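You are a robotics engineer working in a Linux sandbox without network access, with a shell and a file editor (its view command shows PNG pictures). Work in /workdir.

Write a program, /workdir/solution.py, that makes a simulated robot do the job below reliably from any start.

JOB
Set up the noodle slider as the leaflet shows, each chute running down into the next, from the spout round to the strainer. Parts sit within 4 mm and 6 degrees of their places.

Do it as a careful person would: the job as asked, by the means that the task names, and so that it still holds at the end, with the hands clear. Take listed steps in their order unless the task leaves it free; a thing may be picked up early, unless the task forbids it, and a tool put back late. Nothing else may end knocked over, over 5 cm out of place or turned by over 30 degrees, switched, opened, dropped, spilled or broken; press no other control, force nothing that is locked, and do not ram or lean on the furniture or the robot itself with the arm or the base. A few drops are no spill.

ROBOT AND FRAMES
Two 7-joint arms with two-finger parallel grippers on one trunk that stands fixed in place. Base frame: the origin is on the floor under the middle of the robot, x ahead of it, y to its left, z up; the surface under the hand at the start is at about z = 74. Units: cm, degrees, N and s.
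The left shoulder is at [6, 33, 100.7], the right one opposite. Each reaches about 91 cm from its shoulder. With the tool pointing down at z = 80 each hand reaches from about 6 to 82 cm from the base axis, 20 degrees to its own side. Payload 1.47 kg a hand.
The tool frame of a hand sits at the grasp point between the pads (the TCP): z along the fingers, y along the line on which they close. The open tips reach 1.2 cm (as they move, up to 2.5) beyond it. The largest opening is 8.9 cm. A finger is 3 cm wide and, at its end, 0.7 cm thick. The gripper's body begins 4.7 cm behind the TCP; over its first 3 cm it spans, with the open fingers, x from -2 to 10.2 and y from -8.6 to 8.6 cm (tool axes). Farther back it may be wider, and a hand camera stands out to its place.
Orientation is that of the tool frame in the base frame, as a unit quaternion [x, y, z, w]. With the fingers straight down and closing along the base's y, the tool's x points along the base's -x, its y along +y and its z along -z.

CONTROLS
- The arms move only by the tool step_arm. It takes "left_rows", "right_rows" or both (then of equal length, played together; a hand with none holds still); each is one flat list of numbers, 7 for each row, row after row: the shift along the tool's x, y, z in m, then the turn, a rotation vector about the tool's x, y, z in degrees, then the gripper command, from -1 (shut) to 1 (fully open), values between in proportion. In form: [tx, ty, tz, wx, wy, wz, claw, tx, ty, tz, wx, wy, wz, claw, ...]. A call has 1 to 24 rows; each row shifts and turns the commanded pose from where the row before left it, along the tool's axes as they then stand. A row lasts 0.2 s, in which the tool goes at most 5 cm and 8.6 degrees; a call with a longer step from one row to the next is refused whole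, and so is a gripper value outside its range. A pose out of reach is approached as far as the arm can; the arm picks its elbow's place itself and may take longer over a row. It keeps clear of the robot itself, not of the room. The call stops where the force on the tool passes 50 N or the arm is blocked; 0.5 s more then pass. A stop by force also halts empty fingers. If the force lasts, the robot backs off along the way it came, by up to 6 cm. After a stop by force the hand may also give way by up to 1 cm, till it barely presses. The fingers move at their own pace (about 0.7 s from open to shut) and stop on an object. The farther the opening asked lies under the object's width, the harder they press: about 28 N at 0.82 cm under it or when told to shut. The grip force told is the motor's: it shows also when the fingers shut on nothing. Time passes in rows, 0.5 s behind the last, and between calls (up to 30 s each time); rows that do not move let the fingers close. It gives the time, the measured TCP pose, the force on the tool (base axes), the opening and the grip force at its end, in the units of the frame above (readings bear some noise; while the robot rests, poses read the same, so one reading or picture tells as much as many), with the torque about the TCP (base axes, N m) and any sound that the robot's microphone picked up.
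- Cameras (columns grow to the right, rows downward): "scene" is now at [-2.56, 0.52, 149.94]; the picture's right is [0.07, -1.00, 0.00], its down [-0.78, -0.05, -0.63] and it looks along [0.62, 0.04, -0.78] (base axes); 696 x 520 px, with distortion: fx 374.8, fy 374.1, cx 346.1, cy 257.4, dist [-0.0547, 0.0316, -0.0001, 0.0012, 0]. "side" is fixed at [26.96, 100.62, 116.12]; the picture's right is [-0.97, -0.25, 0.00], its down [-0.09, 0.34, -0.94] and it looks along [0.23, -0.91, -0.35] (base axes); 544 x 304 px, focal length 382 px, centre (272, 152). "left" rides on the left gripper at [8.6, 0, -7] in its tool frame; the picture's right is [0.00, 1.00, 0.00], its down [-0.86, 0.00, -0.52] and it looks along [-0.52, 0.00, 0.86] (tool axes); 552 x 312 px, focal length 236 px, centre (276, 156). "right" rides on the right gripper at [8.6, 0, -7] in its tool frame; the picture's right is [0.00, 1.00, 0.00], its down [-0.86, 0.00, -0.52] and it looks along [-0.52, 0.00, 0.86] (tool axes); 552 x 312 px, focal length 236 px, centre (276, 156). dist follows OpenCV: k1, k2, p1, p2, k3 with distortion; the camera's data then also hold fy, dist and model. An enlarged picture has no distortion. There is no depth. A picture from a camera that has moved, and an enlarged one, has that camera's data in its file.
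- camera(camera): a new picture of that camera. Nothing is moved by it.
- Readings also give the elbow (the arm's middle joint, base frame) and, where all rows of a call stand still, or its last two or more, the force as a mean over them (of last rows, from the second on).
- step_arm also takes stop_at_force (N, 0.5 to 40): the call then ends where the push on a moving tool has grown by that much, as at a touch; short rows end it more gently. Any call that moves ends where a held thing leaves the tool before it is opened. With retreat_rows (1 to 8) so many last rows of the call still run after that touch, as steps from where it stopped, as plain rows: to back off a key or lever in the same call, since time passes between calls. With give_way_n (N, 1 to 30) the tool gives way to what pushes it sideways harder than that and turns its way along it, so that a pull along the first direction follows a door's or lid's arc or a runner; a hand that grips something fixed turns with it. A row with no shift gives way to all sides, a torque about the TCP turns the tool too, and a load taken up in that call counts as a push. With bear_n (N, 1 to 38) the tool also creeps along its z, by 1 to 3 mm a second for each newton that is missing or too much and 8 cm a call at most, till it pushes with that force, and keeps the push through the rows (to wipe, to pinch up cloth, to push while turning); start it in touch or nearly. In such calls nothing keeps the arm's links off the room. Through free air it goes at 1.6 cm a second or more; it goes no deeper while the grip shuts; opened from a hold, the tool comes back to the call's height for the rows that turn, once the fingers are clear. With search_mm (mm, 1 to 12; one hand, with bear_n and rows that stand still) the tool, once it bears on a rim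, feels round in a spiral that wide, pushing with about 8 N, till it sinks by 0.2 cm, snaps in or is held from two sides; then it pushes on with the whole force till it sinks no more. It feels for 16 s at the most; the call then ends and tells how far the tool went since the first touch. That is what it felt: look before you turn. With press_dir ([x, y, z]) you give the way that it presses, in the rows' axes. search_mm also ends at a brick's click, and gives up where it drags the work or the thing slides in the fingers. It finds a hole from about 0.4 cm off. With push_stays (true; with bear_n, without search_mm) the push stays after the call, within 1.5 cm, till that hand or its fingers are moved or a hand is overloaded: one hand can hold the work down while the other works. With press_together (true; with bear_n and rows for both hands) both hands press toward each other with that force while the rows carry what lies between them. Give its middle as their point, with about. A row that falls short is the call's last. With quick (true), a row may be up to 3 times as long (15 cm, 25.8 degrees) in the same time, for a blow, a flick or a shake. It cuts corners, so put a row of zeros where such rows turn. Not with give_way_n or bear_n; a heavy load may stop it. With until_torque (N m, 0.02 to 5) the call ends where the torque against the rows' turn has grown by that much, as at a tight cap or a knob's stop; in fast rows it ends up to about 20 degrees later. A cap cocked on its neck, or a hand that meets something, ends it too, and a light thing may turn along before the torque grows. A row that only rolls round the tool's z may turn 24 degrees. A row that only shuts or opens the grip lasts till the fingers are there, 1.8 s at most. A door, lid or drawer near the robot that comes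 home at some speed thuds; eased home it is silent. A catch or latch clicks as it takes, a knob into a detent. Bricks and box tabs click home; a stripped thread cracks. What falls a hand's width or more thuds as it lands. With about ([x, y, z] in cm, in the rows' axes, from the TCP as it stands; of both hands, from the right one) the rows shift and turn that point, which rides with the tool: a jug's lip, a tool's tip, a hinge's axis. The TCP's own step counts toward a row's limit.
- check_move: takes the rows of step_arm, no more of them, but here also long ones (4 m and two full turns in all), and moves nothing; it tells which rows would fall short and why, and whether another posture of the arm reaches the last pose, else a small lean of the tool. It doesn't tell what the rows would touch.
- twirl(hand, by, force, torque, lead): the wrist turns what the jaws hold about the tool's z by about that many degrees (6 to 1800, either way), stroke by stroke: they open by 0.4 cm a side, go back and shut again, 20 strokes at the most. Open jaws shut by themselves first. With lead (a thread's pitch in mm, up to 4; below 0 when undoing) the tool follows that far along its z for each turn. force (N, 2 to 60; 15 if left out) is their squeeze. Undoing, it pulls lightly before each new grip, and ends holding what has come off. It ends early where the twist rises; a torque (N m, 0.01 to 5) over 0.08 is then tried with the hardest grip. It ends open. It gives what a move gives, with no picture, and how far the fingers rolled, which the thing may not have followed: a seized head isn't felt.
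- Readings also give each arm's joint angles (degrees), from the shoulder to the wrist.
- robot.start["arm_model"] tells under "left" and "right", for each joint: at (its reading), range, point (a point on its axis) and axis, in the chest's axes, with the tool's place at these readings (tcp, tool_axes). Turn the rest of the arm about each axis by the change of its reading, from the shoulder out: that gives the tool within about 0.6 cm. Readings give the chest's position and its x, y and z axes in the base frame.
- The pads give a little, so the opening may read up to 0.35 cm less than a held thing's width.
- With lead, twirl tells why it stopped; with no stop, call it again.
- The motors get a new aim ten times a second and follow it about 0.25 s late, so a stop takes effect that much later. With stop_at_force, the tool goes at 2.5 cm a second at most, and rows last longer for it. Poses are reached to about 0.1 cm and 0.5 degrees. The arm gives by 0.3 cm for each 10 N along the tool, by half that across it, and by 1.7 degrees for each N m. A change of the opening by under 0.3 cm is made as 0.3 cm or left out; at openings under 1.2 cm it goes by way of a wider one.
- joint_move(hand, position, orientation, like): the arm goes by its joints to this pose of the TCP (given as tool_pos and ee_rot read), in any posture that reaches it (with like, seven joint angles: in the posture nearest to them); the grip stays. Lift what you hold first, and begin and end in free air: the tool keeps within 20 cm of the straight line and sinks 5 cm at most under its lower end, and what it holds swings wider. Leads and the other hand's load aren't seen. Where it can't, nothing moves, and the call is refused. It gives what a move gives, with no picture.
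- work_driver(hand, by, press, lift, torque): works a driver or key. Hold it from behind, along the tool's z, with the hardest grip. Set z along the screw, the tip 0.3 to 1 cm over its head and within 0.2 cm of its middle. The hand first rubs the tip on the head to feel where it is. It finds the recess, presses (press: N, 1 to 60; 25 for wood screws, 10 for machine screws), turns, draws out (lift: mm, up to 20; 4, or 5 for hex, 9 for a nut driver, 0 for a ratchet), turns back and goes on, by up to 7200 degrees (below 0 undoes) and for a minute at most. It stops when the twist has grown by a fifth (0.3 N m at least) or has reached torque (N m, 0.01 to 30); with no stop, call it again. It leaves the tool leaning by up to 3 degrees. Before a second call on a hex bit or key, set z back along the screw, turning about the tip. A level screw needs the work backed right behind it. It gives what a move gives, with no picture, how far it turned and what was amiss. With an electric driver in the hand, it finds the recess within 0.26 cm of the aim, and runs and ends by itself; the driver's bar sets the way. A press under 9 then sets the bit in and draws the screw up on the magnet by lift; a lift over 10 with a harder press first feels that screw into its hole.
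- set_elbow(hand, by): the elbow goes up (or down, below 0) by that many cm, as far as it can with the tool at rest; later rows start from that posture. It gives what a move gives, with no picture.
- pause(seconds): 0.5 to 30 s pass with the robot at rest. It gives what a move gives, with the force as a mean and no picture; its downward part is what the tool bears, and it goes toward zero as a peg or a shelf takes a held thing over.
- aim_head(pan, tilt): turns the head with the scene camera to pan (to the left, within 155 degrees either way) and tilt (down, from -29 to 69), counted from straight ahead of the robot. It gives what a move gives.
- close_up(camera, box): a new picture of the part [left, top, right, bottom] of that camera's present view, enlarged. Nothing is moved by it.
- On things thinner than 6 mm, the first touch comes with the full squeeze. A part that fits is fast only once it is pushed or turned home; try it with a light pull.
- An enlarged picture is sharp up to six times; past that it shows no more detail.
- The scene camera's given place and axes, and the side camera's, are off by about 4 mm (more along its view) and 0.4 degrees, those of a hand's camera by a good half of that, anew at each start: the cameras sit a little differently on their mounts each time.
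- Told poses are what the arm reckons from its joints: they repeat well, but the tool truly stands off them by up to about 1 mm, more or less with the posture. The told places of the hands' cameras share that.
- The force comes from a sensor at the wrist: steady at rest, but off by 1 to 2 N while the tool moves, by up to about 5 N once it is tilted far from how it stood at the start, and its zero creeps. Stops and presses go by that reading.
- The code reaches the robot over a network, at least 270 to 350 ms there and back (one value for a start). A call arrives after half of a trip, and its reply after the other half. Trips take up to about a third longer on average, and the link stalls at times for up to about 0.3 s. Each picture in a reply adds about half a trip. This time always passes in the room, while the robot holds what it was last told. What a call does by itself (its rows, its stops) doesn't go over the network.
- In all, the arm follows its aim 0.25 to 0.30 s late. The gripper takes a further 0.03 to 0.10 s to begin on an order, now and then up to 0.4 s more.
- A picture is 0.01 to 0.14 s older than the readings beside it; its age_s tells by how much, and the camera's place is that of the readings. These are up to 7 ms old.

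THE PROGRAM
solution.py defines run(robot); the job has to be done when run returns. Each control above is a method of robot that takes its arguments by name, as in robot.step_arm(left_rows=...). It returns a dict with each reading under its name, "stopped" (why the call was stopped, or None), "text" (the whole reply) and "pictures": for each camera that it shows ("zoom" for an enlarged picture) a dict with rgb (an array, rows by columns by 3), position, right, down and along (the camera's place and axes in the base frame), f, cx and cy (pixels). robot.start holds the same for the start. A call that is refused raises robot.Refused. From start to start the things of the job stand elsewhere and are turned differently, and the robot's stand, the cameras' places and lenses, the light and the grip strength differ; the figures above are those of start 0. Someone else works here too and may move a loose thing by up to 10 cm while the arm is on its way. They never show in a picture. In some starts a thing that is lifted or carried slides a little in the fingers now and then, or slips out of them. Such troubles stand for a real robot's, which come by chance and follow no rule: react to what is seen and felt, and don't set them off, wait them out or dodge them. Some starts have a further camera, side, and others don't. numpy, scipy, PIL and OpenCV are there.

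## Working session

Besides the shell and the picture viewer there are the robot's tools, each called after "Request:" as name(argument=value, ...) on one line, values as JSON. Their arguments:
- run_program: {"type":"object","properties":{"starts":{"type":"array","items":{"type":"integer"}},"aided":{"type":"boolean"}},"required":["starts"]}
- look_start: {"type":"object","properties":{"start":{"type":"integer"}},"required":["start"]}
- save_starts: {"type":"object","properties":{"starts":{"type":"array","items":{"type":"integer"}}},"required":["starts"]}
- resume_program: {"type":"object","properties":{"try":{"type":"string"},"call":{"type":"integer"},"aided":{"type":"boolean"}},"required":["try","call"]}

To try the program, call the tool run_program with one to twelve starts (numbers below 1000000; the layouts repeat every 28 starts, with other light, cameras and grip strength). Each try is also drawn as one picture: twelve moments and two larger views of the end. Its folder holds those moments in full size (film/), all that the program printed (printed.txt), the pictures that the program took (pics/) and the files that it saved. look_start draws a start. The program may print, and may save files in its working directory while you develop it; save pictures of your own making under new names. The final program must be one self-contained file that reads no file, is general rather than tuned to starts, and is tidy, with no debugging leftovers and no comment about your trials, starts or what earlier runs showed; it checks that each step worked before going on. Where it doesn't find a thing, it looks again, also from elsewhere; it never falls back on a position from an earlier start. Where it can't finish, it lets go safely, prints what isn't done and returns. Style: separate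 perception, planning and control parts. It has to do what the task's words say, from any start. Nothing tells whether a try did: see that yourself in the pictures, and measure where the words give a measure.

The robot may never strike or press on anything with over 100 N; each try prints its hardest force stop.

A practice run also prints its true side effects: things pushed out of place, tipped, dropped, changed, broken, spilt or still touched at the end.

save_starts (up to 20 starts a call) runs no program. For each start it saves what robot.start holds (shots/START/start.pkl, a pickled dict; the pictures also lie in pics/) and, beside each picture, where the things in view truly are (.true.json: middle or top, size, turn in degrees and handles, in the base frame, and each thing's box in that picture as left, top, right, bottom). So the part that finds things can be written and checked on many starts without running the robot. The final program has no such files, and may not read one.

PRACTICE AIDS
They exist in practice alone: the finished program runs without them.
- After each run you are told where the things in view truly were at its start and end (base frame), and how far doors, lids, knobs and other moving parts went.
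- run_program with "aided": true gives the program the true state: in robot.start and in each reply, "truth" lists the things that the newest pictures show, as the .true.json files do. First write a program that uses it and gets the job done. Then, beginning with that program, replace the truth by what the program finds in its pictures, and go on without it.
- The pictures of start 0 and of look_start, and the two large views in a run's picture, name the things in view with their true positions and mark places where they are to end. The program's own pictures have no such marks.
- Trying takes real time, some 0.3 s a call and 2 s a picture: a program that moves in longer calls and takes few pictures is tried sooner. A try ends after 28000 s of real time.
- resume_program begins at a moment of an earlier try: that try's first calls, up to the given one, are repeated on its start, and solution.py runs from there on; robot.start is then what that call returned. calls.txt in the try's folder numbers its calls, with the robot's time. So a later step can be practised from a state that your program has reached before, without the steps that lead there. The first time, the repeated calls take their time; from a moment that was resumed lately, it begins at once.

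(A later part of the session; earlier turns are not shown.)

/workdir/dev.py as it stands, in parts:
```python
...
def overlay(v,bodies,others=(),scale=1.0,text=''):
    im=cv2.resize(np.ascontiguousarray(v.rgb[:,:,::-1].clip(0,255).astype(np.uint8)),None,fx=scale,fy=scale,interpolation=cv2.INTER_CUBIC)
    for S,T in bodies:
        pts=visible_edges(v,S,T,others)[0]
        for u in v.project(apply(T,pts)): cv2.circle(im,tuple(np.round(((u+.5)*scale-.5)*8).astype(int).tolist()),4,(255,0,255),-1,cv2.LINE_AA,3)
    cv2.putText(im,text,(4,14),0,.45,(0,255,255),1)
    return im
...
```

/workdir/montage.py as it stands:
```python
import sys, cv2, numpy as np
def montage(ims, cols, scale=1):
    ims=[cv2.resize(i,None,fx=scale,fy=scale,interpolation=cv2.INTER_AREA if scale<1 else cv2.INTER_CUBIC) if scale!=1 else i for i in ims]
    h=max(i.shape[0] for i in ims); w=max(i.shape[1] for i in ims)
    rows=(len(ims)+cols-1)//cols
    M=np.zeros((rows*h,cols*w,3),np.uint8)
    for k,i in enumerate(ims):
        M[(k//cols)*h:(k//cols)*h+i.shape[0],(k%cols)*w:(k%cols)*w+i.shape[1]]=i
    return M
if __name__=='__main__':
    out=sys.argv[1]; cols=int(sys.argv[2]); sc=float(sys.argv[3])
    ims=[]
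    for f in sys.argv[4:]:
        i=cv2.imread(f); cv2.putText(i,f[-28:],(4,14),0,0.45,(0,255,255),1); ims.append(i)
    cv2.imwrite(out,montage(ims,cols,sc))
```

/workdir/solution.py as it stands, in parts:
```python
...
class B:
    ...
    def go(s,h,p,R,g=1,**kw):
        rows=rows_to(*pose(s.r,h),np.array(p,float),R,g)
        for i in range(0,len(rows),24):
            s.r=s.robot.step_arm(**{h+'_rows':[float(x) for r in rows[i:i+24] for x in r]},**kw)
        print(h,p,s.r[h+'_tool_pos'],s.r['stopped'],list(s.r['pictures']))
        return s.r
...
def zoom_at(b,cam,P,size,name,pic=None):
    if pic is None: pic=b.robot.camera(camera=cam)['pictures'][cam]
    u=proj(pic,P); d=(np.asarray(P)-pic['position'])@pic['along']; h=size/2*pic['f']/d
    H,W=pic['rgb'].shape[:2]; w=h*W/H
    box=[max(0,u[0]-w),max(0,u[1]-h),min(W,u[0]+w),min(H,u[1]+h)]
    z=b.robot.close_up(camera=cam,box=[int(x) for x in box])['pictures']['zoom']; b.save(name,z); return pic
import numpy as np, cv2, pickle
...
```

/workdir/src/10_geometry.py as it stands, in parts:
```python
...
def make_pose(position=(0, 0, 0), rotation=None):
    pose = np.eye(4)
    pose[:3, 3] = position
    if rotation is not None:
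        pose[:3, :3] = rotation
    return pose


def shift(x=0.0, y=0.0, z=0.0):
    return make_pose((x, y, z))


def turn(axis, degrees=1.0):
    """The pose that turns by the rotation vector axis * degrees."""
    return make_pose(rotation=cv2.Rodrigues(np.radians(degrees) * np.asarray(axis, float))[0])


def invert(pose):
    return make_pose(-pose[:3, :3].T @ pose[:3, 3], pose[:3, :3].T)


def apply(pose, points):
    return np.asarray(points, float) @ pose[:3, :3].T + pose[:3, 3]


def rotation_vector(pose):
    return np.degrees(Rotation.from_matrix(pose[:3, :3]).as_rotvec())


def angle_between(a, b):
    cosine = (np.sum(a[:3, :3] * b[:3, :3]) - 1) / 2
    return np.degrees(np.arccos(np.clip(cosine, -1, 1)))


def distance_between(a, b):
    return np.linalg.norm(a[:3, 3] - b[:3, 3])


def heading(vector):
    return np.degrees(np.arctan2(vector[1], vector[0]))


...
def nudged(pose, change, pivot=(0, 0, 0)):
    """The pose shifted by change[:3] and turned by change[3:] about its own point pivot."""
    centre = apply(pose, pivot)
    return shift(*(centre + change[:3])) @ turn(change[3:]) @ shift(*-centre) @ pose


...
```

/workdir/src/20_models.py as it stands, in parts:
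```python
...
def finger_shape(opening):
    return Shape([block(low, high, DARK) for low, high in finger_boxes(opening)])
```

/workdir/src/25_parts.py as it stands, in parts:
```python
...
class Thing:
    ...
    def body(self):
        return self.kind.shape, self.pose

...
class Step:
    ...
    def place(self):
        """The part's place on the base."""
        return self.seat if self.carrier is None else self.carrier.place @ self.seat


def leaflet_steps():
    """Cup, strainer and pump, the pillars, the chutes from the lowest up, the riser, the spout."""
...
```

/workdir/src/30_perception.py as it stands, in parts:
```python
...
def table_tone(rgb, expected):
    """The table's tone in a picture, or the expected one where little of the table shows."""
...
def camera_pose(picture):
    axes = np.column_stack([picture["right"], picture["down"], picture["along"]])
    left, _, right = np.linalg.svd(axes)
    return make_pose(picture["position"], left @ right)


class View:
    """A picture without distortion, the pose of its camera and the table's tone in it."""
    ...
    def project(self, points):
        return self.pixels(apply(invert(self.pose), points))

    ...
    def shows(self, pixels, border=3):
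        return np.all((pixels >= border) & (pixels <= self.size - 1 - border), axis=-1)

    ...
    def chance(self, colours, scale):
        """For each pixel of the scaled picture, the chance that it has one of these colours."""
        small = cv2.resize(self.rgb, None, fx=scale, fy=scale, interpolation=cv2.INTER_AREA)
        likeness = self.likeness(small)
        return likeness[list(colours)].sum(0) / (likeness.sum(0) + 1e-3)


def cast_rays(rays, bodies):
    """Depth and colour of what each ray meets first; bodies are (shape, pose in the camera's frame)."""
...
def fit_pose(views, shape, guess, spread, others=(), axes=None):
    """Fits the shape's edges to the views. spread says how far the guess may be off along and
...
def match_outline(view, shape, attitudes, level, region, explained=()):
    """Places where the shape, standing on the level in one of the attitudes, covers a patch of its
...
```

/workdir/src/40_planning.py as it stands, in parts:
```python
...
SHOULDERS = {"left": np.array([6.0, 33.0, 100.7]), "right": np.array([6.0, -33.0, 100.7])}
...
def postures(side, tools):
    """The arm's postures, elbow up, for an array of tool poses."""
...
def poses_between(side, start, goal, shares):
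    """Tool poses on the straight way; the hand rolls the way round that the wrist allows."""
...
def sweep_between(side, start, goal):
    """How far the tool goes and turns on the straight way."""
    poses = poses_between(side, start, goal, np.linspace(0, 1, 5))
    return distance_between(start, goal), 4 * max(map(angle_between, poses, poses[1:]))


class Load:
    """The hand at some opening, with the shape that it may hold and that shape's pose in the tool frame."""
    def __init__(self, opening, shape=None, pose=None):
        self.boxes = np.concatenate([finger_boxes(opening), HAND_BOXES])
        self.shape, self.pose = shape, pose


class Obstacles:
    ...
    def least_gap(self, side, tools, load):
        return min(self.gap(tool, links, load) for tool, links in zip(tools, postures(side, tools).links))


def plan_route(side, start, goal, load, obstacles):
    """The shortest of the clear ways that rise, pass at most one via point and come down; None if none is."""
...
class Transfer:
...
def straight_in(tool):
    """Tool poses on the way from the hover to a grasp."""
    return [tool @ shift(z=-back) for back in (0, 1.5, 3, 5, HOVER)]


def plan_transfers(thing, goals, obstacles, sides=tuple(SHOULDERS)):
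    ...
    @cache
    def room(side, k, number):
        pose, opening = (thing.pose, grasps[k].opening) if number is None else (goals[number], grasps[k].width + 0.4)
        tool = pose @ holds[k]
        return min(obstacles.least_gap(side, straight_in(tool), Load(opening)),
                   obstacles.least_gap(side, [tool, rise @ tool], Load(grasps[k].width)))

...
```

```bash
cd /workdir && python - <<'EOF'
s=open('src/40_planning.py').read()
old=s[s.index("    @cache\n    def room("):]
new='''    rooms = {}

    def room(side, tool, width, opening):
        key = side, tuple(np.round(tool, 2).ravel()), opening
        if key not in rooms:
            rooms[key] = obstacles.least_gap(side, [tool], Load(width))
            if rooms[key] > 0.05:
                rooms[key] = min(rooms[key], obstacles.least_gap(side, straight_in(tool) + [rise @ tool], Load(opening)))
        return rooms[key]

    found = []
    for cost, side, k, number in sorted(options):
        if len(found) > 60 or len(found) > 3 and cost > sorted(t.cost for t in found)[3]:
            break
        grasp = grasps[k]
        setting = room(side, goals[number] @ grasp.pose, grasp.width, grasp.width + 0.3)
        taking = room(side, thing.pose @ grasp.pose, grasp.width, grasp.opening) if setting > 0.05 else 0
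        if taking > 0.35:
            cost += sum(2.5 * max(1 - gap / 1.8, 0) for gap in (taking, setting))
            found.append(Transfer(side, thing, grasp, goals[number], cost))
    return sorted(found, key=lambda transfer: transfer.cost)


def plan_viewpoints(side, point, distance, count, obstacles):
    """Tool poses, as different as can be, from which the empty hand's camera looks at the point."""
    azimuth = heading(point - SHOULDERS[side])
    tools = []
    for pitch, roll in itertools.product((10, -5, 25, 40), (0, 45, -45, 95, -95)):
        camera = shift(*point) @ turn(Z, azimuth + 180 + roll) @ turn(Y, CAMERA_PITCH - pitch) @ DOWN
        camera[:3, :3] = (camera @ CAMERA_MOUNT)[:3, :3]
        tool = camera @ shift(z=-distance) @ invert(CAMERA_MOUNT)
        if postures(side, tool).strain[0] < 0.7 and obstacles.least_gap(side, [tool], Load(8.8)) > 2.5:
            tools.append(tool)
    chosen = tools[:1]
    while len(chosen) < min(count, len(tools)):
        chosen.append(max(tools, key=lambda tool: min(
            angle_between(tool, other) + 3 * distance_between(tool @ CAMERA_MOUNT, other @ CAMERA_MOUNT) for other in chosen)))
    return sorted(chosen, key=lambda tool: postures(side, tool).joints[0, 6])


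def plan_glances(side, tool, load, landmarks, obstacles, bodies):
    """Two tool poses beside the given one from which the camera sees the landmarks past the load."""
    options = []
    for x, y, z in itertools.product((-6, -3, 0, 3, 6), (-7, -4.5, 0, 4.5, 7), (0, 4, 8)):
        pose = shift(z=z) @ turn(Z, heading(tool[:, 1]) - 90) @ shift(x, y)
        pose = shift(*pose[:3, 3]) @ tool
        to_camera = invert(pose @ CAMERA_MOUNT)
        seen = apply(to_camera, landmarks)
        rays = seen / seen[:, 2:]
        screens = [(load.shape, pose @ load.pose), (finger_shape(load.opening), pose), *bodies]
        depths = cast_rays(rays, [(shape, to_camera @ place) for shape, place in screens])[0]
        share = np.mean((depths > seen[:, 2] - 0.3) & (np.abs(rays[:, :2]) < (1.05, 0.58)).all(1) & (seen[:, 2] > 0))
        options.append((share - 0.012 * np.linalg.norm(seen.mean(0)), pose))
    usable = (option for option in sorted(options, key=lambda option: -option[0])
              if postures(side, option[1]).strain[0] < 1 and obstacles.least_gap(side, [option[1]], load) > 1.7)
    chosen = []
    for _, pose in usable:
        if all(np.linalg.norm((pose - other)[:2, 3]) > 7 for other in chosen):
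            chosen.append(pose)
        if len(chosen) == 2:
            break
    return chosen
'''
s=s.replace(old,new).replace("        self.shape, self.pose = shape, pose\n","        self.opening, self.shape, self.pose = opening, shape, pose\n")
open('src/40_planning.py','w').write(s)
EOF
cat > src/35_eyes.py <<'EOF'


def coverage(view, shape, pose, others):
    """The share of the shape that the view shows, and the share of that which has the shape's colours."""
    to_camera = invert(view.pose)
    corners = view.project(apply(pose, shape.corners))
    grid = np.linspace(corners.min(0), corners.max(0), 28)
    pixels = np.stack(np.meshgrid(grid[:, 0], grid[:, 1]), -1).reshape(-1, 2)
    depths, colours = cast_rays(view.rays(pixels), [(shape, to_camera @ pose)])
    total = np.sum(colours != NOTHING)
    keep = (colours != NOTHING) & view.shows(pixels)
    pixels, depths = pixels[keep], depths[keep]
    pixels = pixels[cast_rays(view.rays(pixels), [(s, to_camera @ p) for s, p in others])[0] > depths]
    if len(pixels) < 5:
        return 0.0, 0.0
    columns, rows = np.round(pixels).astype(int).T
    likeness = view.likeness(view.rgb[rows, columns])
    return len(pixels) / total, np.mean(likeness[list(set(shape.colours))].sum(0) / (likeness.sum(0) + 1e-3))


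def fit_kind(views, kind, guess, spread, others, lookalikes=True):
    """The best of the fits that start at the guess and at the turns of it that look alike."""
    middle = shift(*kind.shape.centre)
    guesses = [guess @ middle @ turn(Z, angle) @ invert(middle) for angle in (kind.lookalikes if lookalikes else (0,))]
    return max((fit_pose(views, kind.shape, pose, spread, others) for pose in guesses), key=lambda fit: fit.support)


def credit(views, shape, fit, others):
    """How sure it is, from 0 to 1, that the fitted shape is there."""
    shown, coloured = np.transpose([coverage(view, shape, fit.pose, others) for view in views])
    if shown.sum() < 0.25:
        return 0.0
    return fit.quality * min(np.average(coloured, weights=shown) / 0.7, 1)


def search(views, kind, level, region, others, hints=()):
    """The most credible place of a thing that stands on the level or at one of the hints: (credit, pose)."""
    count = max(1, (24 if kind.shape.radius < 12 else 36) // kind.turns) if len(kind.lookalikes) < 3 else 1
    attitudes = [turn(Z, 360 / kind.turns * k / count) for k in range(count)]
    explained = [body for body in others if body[0] is not BASE.shape] + [(BASE.shape, p) for s, p in others if s is BASE.shape]
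    matches = [match for view in views for match in match_outline(view, kind.shape, attitudes, level, region, explained)]
    guesses = []
    for _, pose in sorted(matches, key=lambda match: -match[0]):
        centre = apply(pose, kind.shape.centre)
        if len(guesses) < 4 and all(np.linalg.norm(centre - apply(g, kind.shape.centre)) > 0.4 * kind.shape.radius for g in guesses):
            guesses.append(pose)
    best = 0.0, None
    slack = 0.5 + kind.shape.radius / 25
    for guess in [*hints, *guesses]:
        fit = fit_kind(views, kind, guess, (slack, slack, 0.1, 0.1, 0.1, 7), others)
        best = max(best, (credit(views, kind.shape, fit, others), fit.pose), key=lambda item: item[0])
        if best[0] > 0.85:
            break
    return best


def solve_mount(cameras, fits, pose, pose_spread, mount_spread):
    """The camera's error on its mount, and the base's pose, that best explain fits from several camera poses."""
    centre = BASE.shape.centre
    arm_error = np.diag(np.repeat((0.04, 0.06), 3) ** 2)
    whiteners = [np.linalg.cholesky(np.linalg.inv(4 * fit.covariance + arm_error)).T for fit in fits]

    def unpack(unknowns):
        return (nudged(np.eye(4), unknowns[:6] * np.repeat(mount_spread, 3)),
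                nudged(pose, unknowns[6:] * pose_spread, centre))

    def misses(unknowns):
        error, base = unpack(unknowns)
        found = [camera @ error @ invert(camera) @ fit.pose for camera, fit in zip(cameras, fits)]
        return np.concatenate([unknowns] + [w @ np.r_[apply(f, centre) - apply(base, centre), rotation_vector(f @ invert(base))]
                                            for w, f in zip(whiteners, found)])

    return unpack(least_squares(misses, np.zeros(12), loss="soft_l1", f_scale=2.0).x)


CAMERA_PITCH = 31.16
CAMERA_MOUNT = shift(8.6, 0, -7) @ turn(Y, -CAMERA_PITCH) @ turn(Z, 90)


class Eyes:
    """Takes pictures, and keeps what is known of each camera's mount and colours."""

    def __init__(self, link):
        self.link = link
        self.lenses, self.errors, self.tones = {}, {}, {}
        for camera in ("scene", "left", "right"):
            picture = link.robot.start["pictures"][camera]
            self.errors[camera], self.tones[camera] = np.eye(4), table_tone(picture["rgb"], TABLE_TONE)
            self.lenses[camera] = View(picture, camera_pose(picture), self.tones[camera])

    def view(self, camera, box=None):
        whole = box is None
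        box = [0, 0, *self.lenses[camera].size] if whole else box
        picture = self.link.call("close_up", camera=camera, box=[int(value) for value in box])["pictures"]["zoom"]
        tone = table_tone(picture["rgb"], self.tones[camera])
        if whole:
            self.tones[camera], self.lenses[camera].pose = tone, camera_pose(picture)
        return View(picture, camera_pose(picture) @ self.errors[camera], tone)

    def view_of(self, camera, point, radius):
        """An enlarged view of the ball round the point."""
        lens = self.lenses[camera]
        if camera in SHOULDERS:
            lens.pose = self.link.tool_pose(camera) @ CAMERA_MOUNT
        local = apply(invert(lens.pose @ self.errors[camera]), point)
        zoom = np.clip(lens.size[1] / 2 * local[2] / (radius * lens.focal), 1, 5)
        size = np.round(lens.size / zoom)
        corner = np.clip(np.round(lens.pixels(local) - size / 2), 0, lens.size - size)
        return self.view(camera, [*corner, *(corner + size)])

    def views_of(self, camera, kind, pose):
        return [self.view_of(camera, apply(pose, point), radius) for point, radius in kind.marks]

    def tool_in(self, camera, view):
        """The tool's pose as a hand's view tells it, which is finer than the readings."""
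        return view.pose @ invert(CAMERA_MOUNT @ self.errors[camera])
EOF
cat > src/50_control.py <<'EOF'


# ------------------------------------------------------------------- control

FULL_OPENING = 8.88


class Trouble(Exception):
    """A step did not go as planned."""


class Link:
    """The robot's controls and its newest readings."""

    def __init__(self, robot):
        self.robot, self.readings = robot, dict(robot.start)

    def call(self, control, **arguments):
        try:
            reply = getattr(self.robot, control)(**arguments)
        except self.robot.Refused as refusal:
            raise Trouble(f"{control} was refused: {refusal}") from refusal
        self.readings.update(reply)
        return reply

    def tool_pose(self, side):
        return make_pose(self.readings[f"{side}_tool_pos"], Rotation.from_quat(self.readings[f"{side}_ee_rot"]).as_matrix())


class Arm:
    def __init__(self, link, side):
        self.link, self.side = link, side
        self.opening = FULL_OPENING       # as last asked for
        self.thing = None                 # what it holds,
        self.grasp = None                 # by which grasp,
        self.hold = None                  # and its pose in the tool frame

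    @property
    def pose(self):
        return self.link.tool_pose(self.side)

    @property
    def width(self):
        return self.link.readings[f"{self.side}_grip_width"]

    @property
    def load(self):
        if self.thing is None:
            return Load(max(self.opening, self.width))
        return Load(self.grasp.width, self.thing.kind.shape, self.hold)

    def play(self, poses, **options):
        """Leads the tool through the poses, one to a row; tells why it stopped, or None."""
        claw = 2 * self.opening / FULL_OPENING - 1
        for chunk in np.array_split(np.array(poses), -(-len(poses) // 24)):
            steps = [invert(a) @ b for a, b in zip([self.pose, *chunk], chunk)]
            rows = [float(value) for step in steps for value in (*step[:3, 3] / 100, *rotation_vector(step), claw)]
            stopped = self.link.call("step_arm", **{f"{self.side}_rows": rows}, **options)["stopped"]
            if self.thing is not None and self.width < self.grasp.width - 0.7:
                name, self.thing = self.thing.name, None
                raise Trouble(f"the {name} slipped out of the fingers")
            if stopped:
                return stopped
            if distance_between(self.pose, chunk[-1]) > 1.2 or angle_between(self.pose, chunk[-1]) > 3:
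                return "it fell short"
        return None

    def move(self, *waypoints, pace=3.6):
        """Goes through free air, easing in and out of each waypoint; pace is the longest row."""
        poses = []
        for start, goal in zip((self.pose, *waypoints), waypoints):
            length, angle = sweep_between(self.side, start, goal)
            count = int(np.pi / 2 * max(length / pace, angle / 6.0)) + 1
            poses += list(poses_between(self.side, start, goal, (1 - np.cos(np.linspace(0, np.pi, count + 1)[1:])) / 2))
        stopped = self.play(poses)
        if stopped:
            raise Trouble(f"the {self.side} arm stopped: {stopped}")

    def settle(self, goal, point=(0, 0, 0), tolerance=0.04):
        """Goes to the goal, and corrects until the given point of the tool frame is in its place."""
        for _ in range(4):
            self.move(goal, pace=2.0)
            if np.linalg.norm((apply(self.pose, point) - apply(goal, point))[:2]) < tolerance:
                return

    def feel(self, goal, force, pace):
        """Goes straight towards the goal; tells whether a touch ended the move."""
        count = int(max(distance_between(self.pose, goal) / pace, angle_between(self.pose, goal) / 2)) + 1
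        poses = poses_between(self.side, self.pose, goal, np.linspace(0, 1, count + 1)[1:])
        return self.play(poses, stop_at_force=force) is not None

    def set_opening(self, opening):
        self.opening = min(opening, FULL_OPENING)
        self.play([self.pose] * 2)

    def jump(self, goal):
        """Goes by the joints, into the posture that the planner counts on."""
        self.link.call("joint_move", hand=self.side, position=goal[:3, 3].tolist(),
                       orientation=Rotation.from_matrix(goal[:3, :3]).as_quat().tolist(),
                       like=postures(self.side, goal).joints[0].tolist())
EOF
cat > src/60_job.py <<'EOF'


# ------------------------------------------------------------------- the job

TABLE = 74.0
PARKING = {side: shift(30, y, 112) @ turn(Z, 180) @ DOWN for side, y in (("left", 53), ("right", -53))}
CREDIBLE = 0.5


class Job:
    def __init__(self, robot):
        self.link = Link(robot)
        self.eyes = Eyes(self.link)
        self.arms = {side: Arm(self.link, side) for side in SHOULDERS}
        self.steps = leaflet_steps()
        self.table = TABLE
        self.base, self.holder = Thing("base", BASE), Thing("pillar holder", HOLDER)
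        self.things = [self.base, Thing("carton", CARTON), Thing("leaflet", LEAFLET), self.holder]
        for step in sorted(self.steps, key=lambda step: (step.kind is not CHUTE, -step.kind.shape.radius)):
            self.things.append(Thing("chute" if step.kind is CHUTE else step.name, step.kind))

    def known(self, *but):
        held = [arm.thing for arm in self.arms.values()]
        return [thing for thing in self.things if thing.pose is not None and thing not in (*but, *held)]

    def bodies(self, *but):
        """What may hide things from a camera: the known things, the fingers and what they hold."""
        bodies = [thing.body for thing in self.known(*but)]
        for arm in self.arms.values():
            bodies.append((finger_shape(round(arm.width, 1)), arm.pose))
            if arm.thing is not None and arm.thing not in but:
                bodies.append((arm.thing.kind.shape, arm.pose @ arm.hold))
        return bodies

    def obstacles(self, *but):
        return Obstacles(self.known(*but), self.table)

    def travel(self, arm, goal):
        for other in self.arms.values():
            if other is not arm and goal is not PARKING[arm.side]:
                self.park(other)
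        route = plan_route(arm.side, arm.pose, goal, arm.load, self.obstacles())
        if route is None:
            raise Trouble(f"the {arm.side} hand has no clear way")
        arm.move(*route)

    def park(self, arm):
        if distance_between(arm.pose, PARKING[arm.side]) > 2:
            self.travel(arm, PARKING[arm.side])

    # Finding things

    def on_table(self, point):
        if self.base.pose is None:
            return 25 < point[0] < 80 and abs(point[1]) < 40
        offset = point - self.base.centre
        return -27 < offset[0] < 47 and abs(offset[1]) < 75

    def scene_views(self):
        views = [self.eyes.view("scene")]
        middle = np.array([50, 0, self.table + 3]) if self.base.pose is None else self.base.centre
        return views + [self.eyes.view_of("scene", middle + (3, y, 0), 25) for y in (-32, 5, 38)]

    def update(self, views):
        """Checks where the known things are in these views, and searches them for the others."""
        for thing in self.known():
            if thing.step is None:
                others = self.bodies(thing)
                fit = fit_kind(views, thing.kind, thing.pose, (0.5, 0.5, 0.1, 0.1, 0.1, 2), others, lookalikes=False)
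                thing.pose = self.stood(fit.pose) if credit(views, thing.kind.shape, fit, others) > CREDIBLE else None
        for thing in self.things:
            if thing.pose is None:
                hints = []
                if self.holder.pose is not None and thing.kind in (*PILLARS, RISER):
                    hints = [self.holder.pose @ shift(x, 0, 2 - PEG_LENGTH) for x in np.linspace(-10.8, 10.8, 5)]
                    hints = [h for h in hints if all(distance_between(h, t.pose) > 1.5 for t in self.known(self.holder))]
                sure, pose = search(views[:1] if thing.kind.shape.radius > 17 else views[1:], thing.kind, self.table,
                                    self.on_table, self.bodies(), hints)
                print(thing.name, round(sure, 2))
                thing.pose = self.stood(pose) if sure > CREDIBLE else None

    def stood(self, pose):
        return make_pose(pose[:3, 3]) @ turn(Z, heading(pose[:, 0]))

    def calibrate(self):
        """Finds the errors of the cameras' mounts, and the table's height, from views of the base."""
        poses = []
        for side, arm in self.arms.items():
            cameras, fits = [], []
            for tool in plan_viewpoints(side, self.base.centre, 31, 4, self.obstacles()):
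                self.travel(arm, tool)
                view = self.eyes.view(side)
                fit = fit_pose([view], BASE.shape, self.base.pose, (0.7, 0.7, 0.5, 0.6, 0.6, 1), self.bodies(self.base))
                if fit.quality > 0.6:
                    cameras.append(view.pose)
                    fits.append(fit)
            if len(fits) < 2:
                raise Trouble("the base doesn't show well")
            error, pose = solve_mount(cameras, fits, self.stood(self.base.pose), (1, 1, 0.15, 0.03, 0.03, 2), (0.3, 0.3))
            self.eyes.errors[side] = self.eyes.errors[side] @ error
            poses.append(pose)
            self.park(arm)
        self.base.pose = self.stood(np.mean(poses, axis=0))
        self.table = self.base.pose[2, 3]
        self.eyes.view("scene")
        view = self.eyes.view_of("scene", self.base.centre, 15)
        fit = fit_pose([view], BASE.shape, self.base.pose, (0.8, 0.8, 0.8, 0.6, 0.6, 1), self.bodies(self.base))
        if fit.quality > 0.6:
            error, _ = solve_mount([view.pose], [fit], self.base.pose, np.full(6, 0.01), (0.5, 0.45))
            self.eyes.errors["scene"] = self.eyes.errors["scene"] @ error

    def prepare(self):
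        for arm in self.arms.values():
            arm.play([shift(z=rise) @ arm.pose for rise in np.linspace(0, max(107 - arm.pose[2, 3], 0), 4)])
            arm.jump(PARKING[arm.side])
        self.link.call("aim_head", pan=3.0, tilt=52.0)
        self.update(self.scene_views())
        self.calibrate()
        self.update(self.scene_views())


def run(robot):
    Job(robot).prepare()
EOF
cat > debug_tail.py <<'EOF'


# ---- debug hooks (practice only)
import pickle as _pk, time as _tm, traceback as _tb
np.set_printoptions(precision=2, suppress=True, linewidth=200)
_LOG = []
def _wrap(cls, name, after):
    old = getattr(cls, name)
    def new(self, *a, **k):
        r = old(self, *a, **k); after(self, r, *a, **k); return r
    setattr(cls, name, new)
_N = [0]
def _saw(self, view, camera, box=None):
    _N[0] += 1; view.number = _N[0]
    cv2.imwrite(f"v{_N[0]:03d}.png", np.ascontiguousarray(view.rgb[:, :, ::-1]).astype(np.uint8))
    _LOG.append(("view", _N[0], camera, view.focal, view.middle, view.pose, view.tone, self.errors[camera].copy()))
_wrap(Eyes, "view", _saw)
_run = run
def run(robot):
    t = _tm.time()
    try:
        _run(robot)
    except Exception:
        _tb.print_exc(file=__import__("sys").stdout)
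    _pk.dump(_LOG, open("log.pkl", "wb"))
    print("real", round(_tm.time() - t), "cpu", round(_tm.process_time()))
EOF
cat > build.sh <<'EOF'
#!/bin/bash
cd /workdir; cat src/*.py > solution.py; for f in "$@"; do cat $f >> solution.py; done; python -c "import solution" && wc -l solution.py
EOF
chmod +x build.sh
cat > dbg_a.py <<'EOF'
def _upd(self, r, views):
    print([(t.name[:9], None if t.pose is None else (*np.round(t.centre, 1).tolist(), round(heading(t.pose[:, 0])))) for t in self.things])
_wrap(Job, "update", _upd)
def _cal(self, r):
    for c, e in self.eyes.errors.items(): print(c, e[:3, 3], rotation_vector(e))
    print(self.base.pose[:3, 3], heading(self.base.pose[:, 0]))
_wrap(Job, "calibrate", _cal)
EOF
./build.sh debug_tail.py dbg_a.py; python t5.py 0 | cut -c1-150 | head -4
```

```text
1285 solution.py
start 0 ['slider leaflet']
   dipping cup  l cost 0.0 lean  0 strain [0. 0.] J7 [-74. -66.] gaps 2.9 3.0 routes 1 2 t 0.6 0.2
   strainer     l cost 2.2 lean  0 strain [0. 0.] J7 [22. 83.] gaps 2.6 0.2 routes 3 2 t 0.3 0.3
   pump         l cost 2.1 lean  0 strain [0.28 0.  ] J7 [-7. 31.] gaps 3.0 0.4 routes 1 2 t 0.3 0.2
```

Request:
run_program(starts=[0,2])

```text
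start 0: the program ran to its end; ended at 102 s after 39 calls; force stops 0; side effects: none; picture: runs/009_start0/film.png
truly, at the start (base frame, cm): shortest pillar middle [55.2, 44.8, 76.8], turned -165.0 degrees; noodle chute middle [34.5, -12.0, 76.4], turned 83.0 degrees; short pillar middle [64.3, 37.5, 79.7], turned -98.0 degrees; noodle chute middle [40.3, -30.0, 76.4], turned -123.0 degrees; tall pillar middle [62.2, 21.5, 82.0], turned -98.0 degrees; noodle chute middle [52.7, -25.5, 76.4], turned 93.0 degrees; tallest pillar middle [63.6, 32.2, 84.2], turned -98.0 degrees; noodle chute middle [68.7, -17.2, 76.4], turned -95.0 degrees; water pump middle [41.1, 25.1, 76.0], turned -110.0 degrees; noodle strainer middle [52.9, 52.9, 75.6], turned -105.0 degrees; dipping cup middle [52.3, 25.0, 76.8], turned 96.0 degrees; riser pipe middle [65.0, 42.9, 85.0], turned -98.0 degrees; water spout middle [36.3, 35.9, 76.1], turned -113.0 degrees; slider base middle [50.3, 0.0, 76.6], turned -90.0 degrees; pillar holder middle [63.6, 32.2, 75.0], turned -98.0 degrees
truly, at the end (base frame, cm): shortest pillar middle [55.2, 44.8, 76.8], turned -165.0 degrees; noodle chute middle [34.5, -12.0, 76.4], turned 83.0 degrees; short pillar middle [64.3, 37.5, 79.7], turned -98.0 degrees; noodle chute middle [40.3, -30.0, 76.4], turned -123.0 degrees; tall pillar middle [62.2, 21.5, 82.0], turned -98.0 degrees; noodle chute middle [52.7, -25.5, 76.4], turned 93.0 degrees; tallest pillar middle [63.6, 32.2, 84.2], turned -98.0 degrees; noodle chute middle [68.7, -17.2, 76.4], turned -95.0 degrees; water pump middle [41.1, 25.1, 76.0], turned -110.0 degrees; noodle strainer middle [52.9, 52.9, 75.6], turned -105.0 degrees; dipping cup middle [52.3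, 25.0, 76.8], turned 96.0 degrees; riser pipe middle [65.0, 42.9, 85.0], turned -98.0 degrees; water spout middle [36.3, 35.9, 76.1], turned -113.0 degrees
base 0.95
carton 0.99
leaflet 0.38
pillar holder 0.44
chute 0.96
chute 0.96
chute 0.98
chute 0.93
riser pipe 0.76
tallest pillar 0.91
tall pillar 0.91
spout 0.93
short pillar 0.91
dipping cup 0.98
pump 0.72
strainer 1.0
shortest pillar 0.92
[('base', (50.4, 0.3, 76.6, -90)), ('carton', (83.7, -54.5, 78.7, 88)), ('leaflet', None), ('pillar ho', None), ('chute', (52.6, -25.1, 76.5, 93)), ('chute', (68.6, -16.8, 76.5, -95)), ('chute', (40.4, -29.7, 76.5, -122)), ('chute', (34.4, -12.0, 76.5, 83)), ('riser pip', (66.0, 44.0, 84.3, -4)), ('tallest p', (64.3, 32.9, 83.6, -5)), ('tall pill', (62.8, 22.1, 81.4, -5)), ('spout', (36.3, 36.4, 75.9, -113)), ('short pil', (65.0, 38.4, 79.1, -7)), ('dipping c', (52.2, 25.3, 76.8, 4)), ('pump', (41.1, 25.4, 76.0, 71)), ('strainer', (52.8, 53.4, 75.6, -2)), ('shortest ', (55.2, 45.3, 76.8, 19))]
scene [ 0.04 -0.15  0.16] [-0.08  0.15  0.07]
left [0.07 0.21 0.19] [ 0.14 -0.21 -0.11]
right [0.01 0.05 0.05] [0.15 0.09 0.05]
[50.36  0.   74.02] -90.0522998983188
leaflet 0.4
pillar holder 0.67
[('base', (50.4, 0.0, 76.6, -90)), ('carton', (83.7, -55.1, 78.7, 88)), ('leaflet', None), ('pillar ho', (63.7, 32.2, 75.0, 82)), ('chute', (52.6, -25.4, 76.5, 93)), ('chute', (68.6, -17.2, 76.5, -95)), ('chute', (40.4, -29.9, 76.5, -123)), ('chute', (34.4, -12.2, 76.5, 83)), ('riser pip', (66.0, 43.5, 84.3, -4)), ('tallest p', (64.3, 32.5, 83.7, -5)), ('tall pill', (62.8, 21.7, 81.4, -6)), ('spout', (36.5, 36.1, 75.8, -113)), ('short pil', (65.1, 38.0, 79.1, -7)), ('dipping c', (52.3, 25.0, 76.8, 4)), ('pump', (41.2, 25.1, 75.9, 70)), ('strainer', (52.9, 52.9, 75.6, -2)), ('shortest ', (55.3, 44.9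, 76.8, 18))]
real 100 cpu 21

start 2: the program ran to its end; ended at 100 s after 40 calls; force stops 0; side effects: none; picture: runs/009_start2/film.png
truly, at the start (base frame, cm): shortest pillar middle [48.3, 39.4, 76.8], turned 115.0 degrees; noodle chute middle [32.8, 0.8, 76.4], turned -99.0 degrees; short pillar middle [59.5, 36.9, 79.7], turned -90.0 degrees; noodle chute middle [35.6, -34.9, 76.4], turned 60.0 degrees; tall pillar middle [59.5, 20.7, 82.0], turned -90.0 degrees; noodle chute middle [53.8, -27.4, 76.4], turned -92.0 degrees; tallest pillar middle [59.5, 31.5, 84.2], turned -90.0 degrees; noodle chute middle [64.9, -37.5, 76.4], turned 84.0 degrees; water pump middle [71.7, 32.4, 76.0], turned -8.0 degrees; noodle strainer middle [43.5, 25.4, 75.6], turned -66.0 degrees; dipping cup middle [76.8, 41.9, 76.8], turned -23.0 degrees; riser pipe middle [59.5, 42.3, 85.0], turned -90.0 degrees; water spout middle [32.6, 13.6, 76.1], turned 23.0 degrees; slider base middle [50.3, 0.0, 76.6], turned -90.0 degrees; pillar holder middle [59.5, 31.5, 75.0], turned -90.0 degrees; slider leaflet middle [78.8, 2.3, 87.3], turned -101.0 degrees
truly, at the end (base frame, cm): shortest pillar middle [48.3, 39.4, 76.8], turned 115.0 degrees; noodle chute middle [32.8, 0.8, 76.4], turned -99.0 degrees; short pillar middle [59.5, 36.9, 79.7], turned -90.0 degrees; noodle chute middle [35.6, -34.9, 76.4], turned 60.0 degrees; tall pillar middle [59.5, 20.7, 82.0], turned -90.0 degrees; noodle chute middle [53.8, -27.4, 76.4], turned -92.0 degrees; tallest pillar middle [59.5, 31.5, 84.2], turned -90.0 degrees; noodle chute middle [64.9, -37.5, 76.4], turned 84.0 degrees; water pump middle [71.7, 32.4, 76.0], turned -8.0 degrees; noodle strainer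 middle [43.5, 25.4, 75.6], turned -66.0 degrees; dipping cup middle [76.8, 41.9, 76.8], turned -23.0 degrees; riser pipe middle [59.5, 42.3, 85.0], turned -90.0 degrees; water spout middle [32.6, 13.6, 76.1], turned 23.0 degrees
base 0.95
carton 1.0
leaflet 0.72
pillar holder 0.47
chute 0.98
chute 0.94
chute 0.87
chute 0.96
riser pipe 0.84
tallest pillar 0.93
tall pillar 0.92
spout 1.0
short pillar 0.92
dipping cup 0.94
pump 0.75
strainer 0.99
shortest pillar 0.95
[('base', (50.7, 0.4, 76.6, -90)), ('carton', (83.8, -54.7, 78.7, 88)), ('leaflet', (79.5, 2.6, 87.2, 79)), ('pillar ho', None), ('chute', (53.9, -27.0, 76.5, -92)), ('chute', (35.5, -34.8, 76.4, 59)), ('chute', (33.0, 1.5, 76.5, -99)), ('chute', (64.9, -37.2, 76.5, 84)), ('riser pip', (60.9, 43.4, 84.3, 1)), ('tallest p', (60.6, 32.2, 83.7, 1)), ('tall pill', (60.5, 21.3, 81.4, 0)), ('spout', (32.9, 14.0, 75.9, 23)), ('short pil', (60.6, 37.8, 79.1, 1)), ('dipping c', (77.4, 42.4, 76.8, -3)), ('pump', (72.2, 32.8, 76.0, -8)), ('strainer', (43.8, 25.8, 75.6, 1)), ('shortest ', (48.8, 40.0, 76.8, 27))]
scene [0.28 0.13 0.05] [-0.09  0.01 -0.25]
left [-0.24  0.02  0.38] [ 0.04 -0.07  0.08]
right [-0.02  0.07  0.22] [-0.15 -0.08  0.04]
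[50.3   0.03 74.02] -89.97708868381176
pillar holder 0.72
[('base', (50.3, 0.0, 76.6, -90)), ('carton', (83.6, -55.1, 78.7, 88)), ('leaflet', (79.2, 2.3, 87.2, 79)), ('pillar ho', (59.5, 31.5, 74.9, 90)), ('chute', (53.7, -27.3, 76.5, -92)), ('chute', (35.4, -35.1, 76.5, 60)), ('chute', (32.8, 1.1, 76.5, -99)), ('chute', (64.8, -37.4, 76.5, 84)), ('riser pip', (60.3, 42.9, 84.3, 1)), ('tallest p', (60.0, 31.8, 83.7, 1)), ('tall pill', (60.0, 20.9, 81.4, 0)), ('spout', (32.6, 13.6, 75.8, 23)), ('short pil', (60.1, 37.3, 79.1, 1)), ('dipping c', (76.8, 42.0, 76.7, -3)), ('pump', (71.7, 32.5, 75.9, -8)), ('strainer', (43.4, 25.4, 75.6, 1)), ('shortest ', (48.3, 39.5, 76.8, 27))]
real 94 cpu 16
```

```bash
cd /workdir && cat runs/009_start0/calls.txt | awk '{printf "%s:%s:%s ",$1,$2,$4}'; python montage.py tmp/m1.png 2 1.0 runs/009_start0/v00[1-4].png
```

```text
1:1.6:step_arm 2:6.4:joint_move 3:8.1:step_arm 4:11.4:joint_move 5:12.7:aim_head 6:13.0:close_up 7:13.5:close_up 8:13.9:close_up 9:14.4:close_up 10:34.7:step_arm 11:39.1:step_arm 12:39.4:close_up 13:42.9:step_arm 14:43.2:close_up 15:47.7:step_arm 16:51.1:step_arm 17:51.4:close_up 18:55.1:step_arm 19:58.5:step_arm 20:58.8:close_up 21:64.7:step_arm 22:69.3:step_arm 23:73.7:step_arm 24:74.0:close_up 25:77.5:step_arm 26:77.8:close_up 27:81.5:step_arm 28:85.0:step_arm 29:85.2:close_up 30:89.0:step_arm 31:92.4:step_arm 32:92.7:close_up 33:98.7:step_arm 34:98.9:close_up 35:99.4:close_up 36:100.0:close_up 37:100.4:close_up 38:100.9:close_up 39:101.4:close_up 
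```

View /workdir/tmp/m1.png

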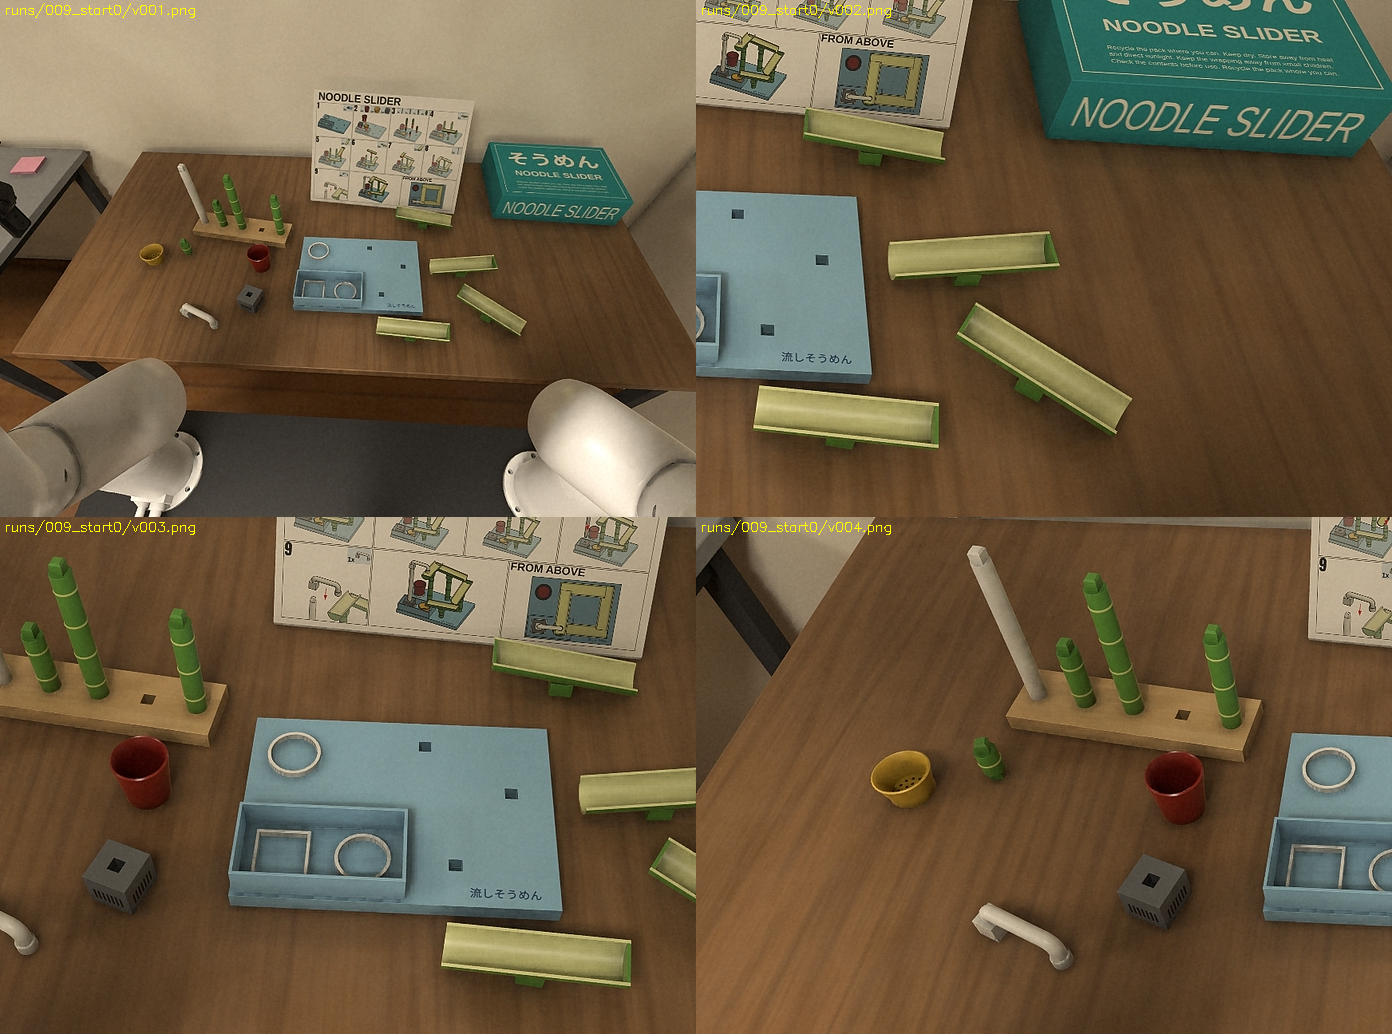

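```bash
cd /workdir && cat >> dev.py <<'EOF'
def run_views(d):
    out={}
    for e in load(f'runs/{d}/log.pkl'):
        if e[0]=='view':
            _,n,cam,f,mid,pose,tone,err=e
            v=View({'rgb':cv2.imread(f'runs/{d}/v{n:03d}.png')[:,:,::-1],'f':f,'cx':mid[0]+.5,'cy':mid[1]+.5},pose,tone); v.camera=cam; v.error=err; out[n]=v
    return out
EOF
cat > t6.py <<'EOF'
from dev import *
ims=[]
for d in ('009_start0','009_start2'):
    V=run_views(d); v=V[1]
    region=lambda p: 23<p[0]<97 and abs(p[1])<75
    s,p=search([v],LEAFLET,74,region,[]); print(s,apply(p,LEAFLET.shape.centre),heading(p[:,0]))
    ims.append(overlay(v,[(LEAFLET.shape,p)]))
    g=cv2.cvtColor(v.rgb,cv2.COLOR_RGB2GRAY); bh=cv2.morphologyEx(g,cv2.MORPH_BLACKHAT,np.ones((5,5)))/(g+20)
    busy=cv2.blur((bh>0.15).astype(np.float32),(13,13))
    white=cv2.blur(v.chance([WHITE],1.0).astype(np.float32),(5,5))
    ims.append(cv2.cvtColor((255*np.minimum(busy/.15,1)*np.minimum(white/.4,1)).astype(np.uint8),cv2.COLOR_GRAY2BGR))
cv2.imwrite('tmp/m1.png',montage(ims,2))
EOF
python t6.py
```

```text
0.3832147513291922 [107.61  36.93  87.25] 90.18014981075684
0.7233278621813122 [79.53  2.59 87.22] 79.14657758928426
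```

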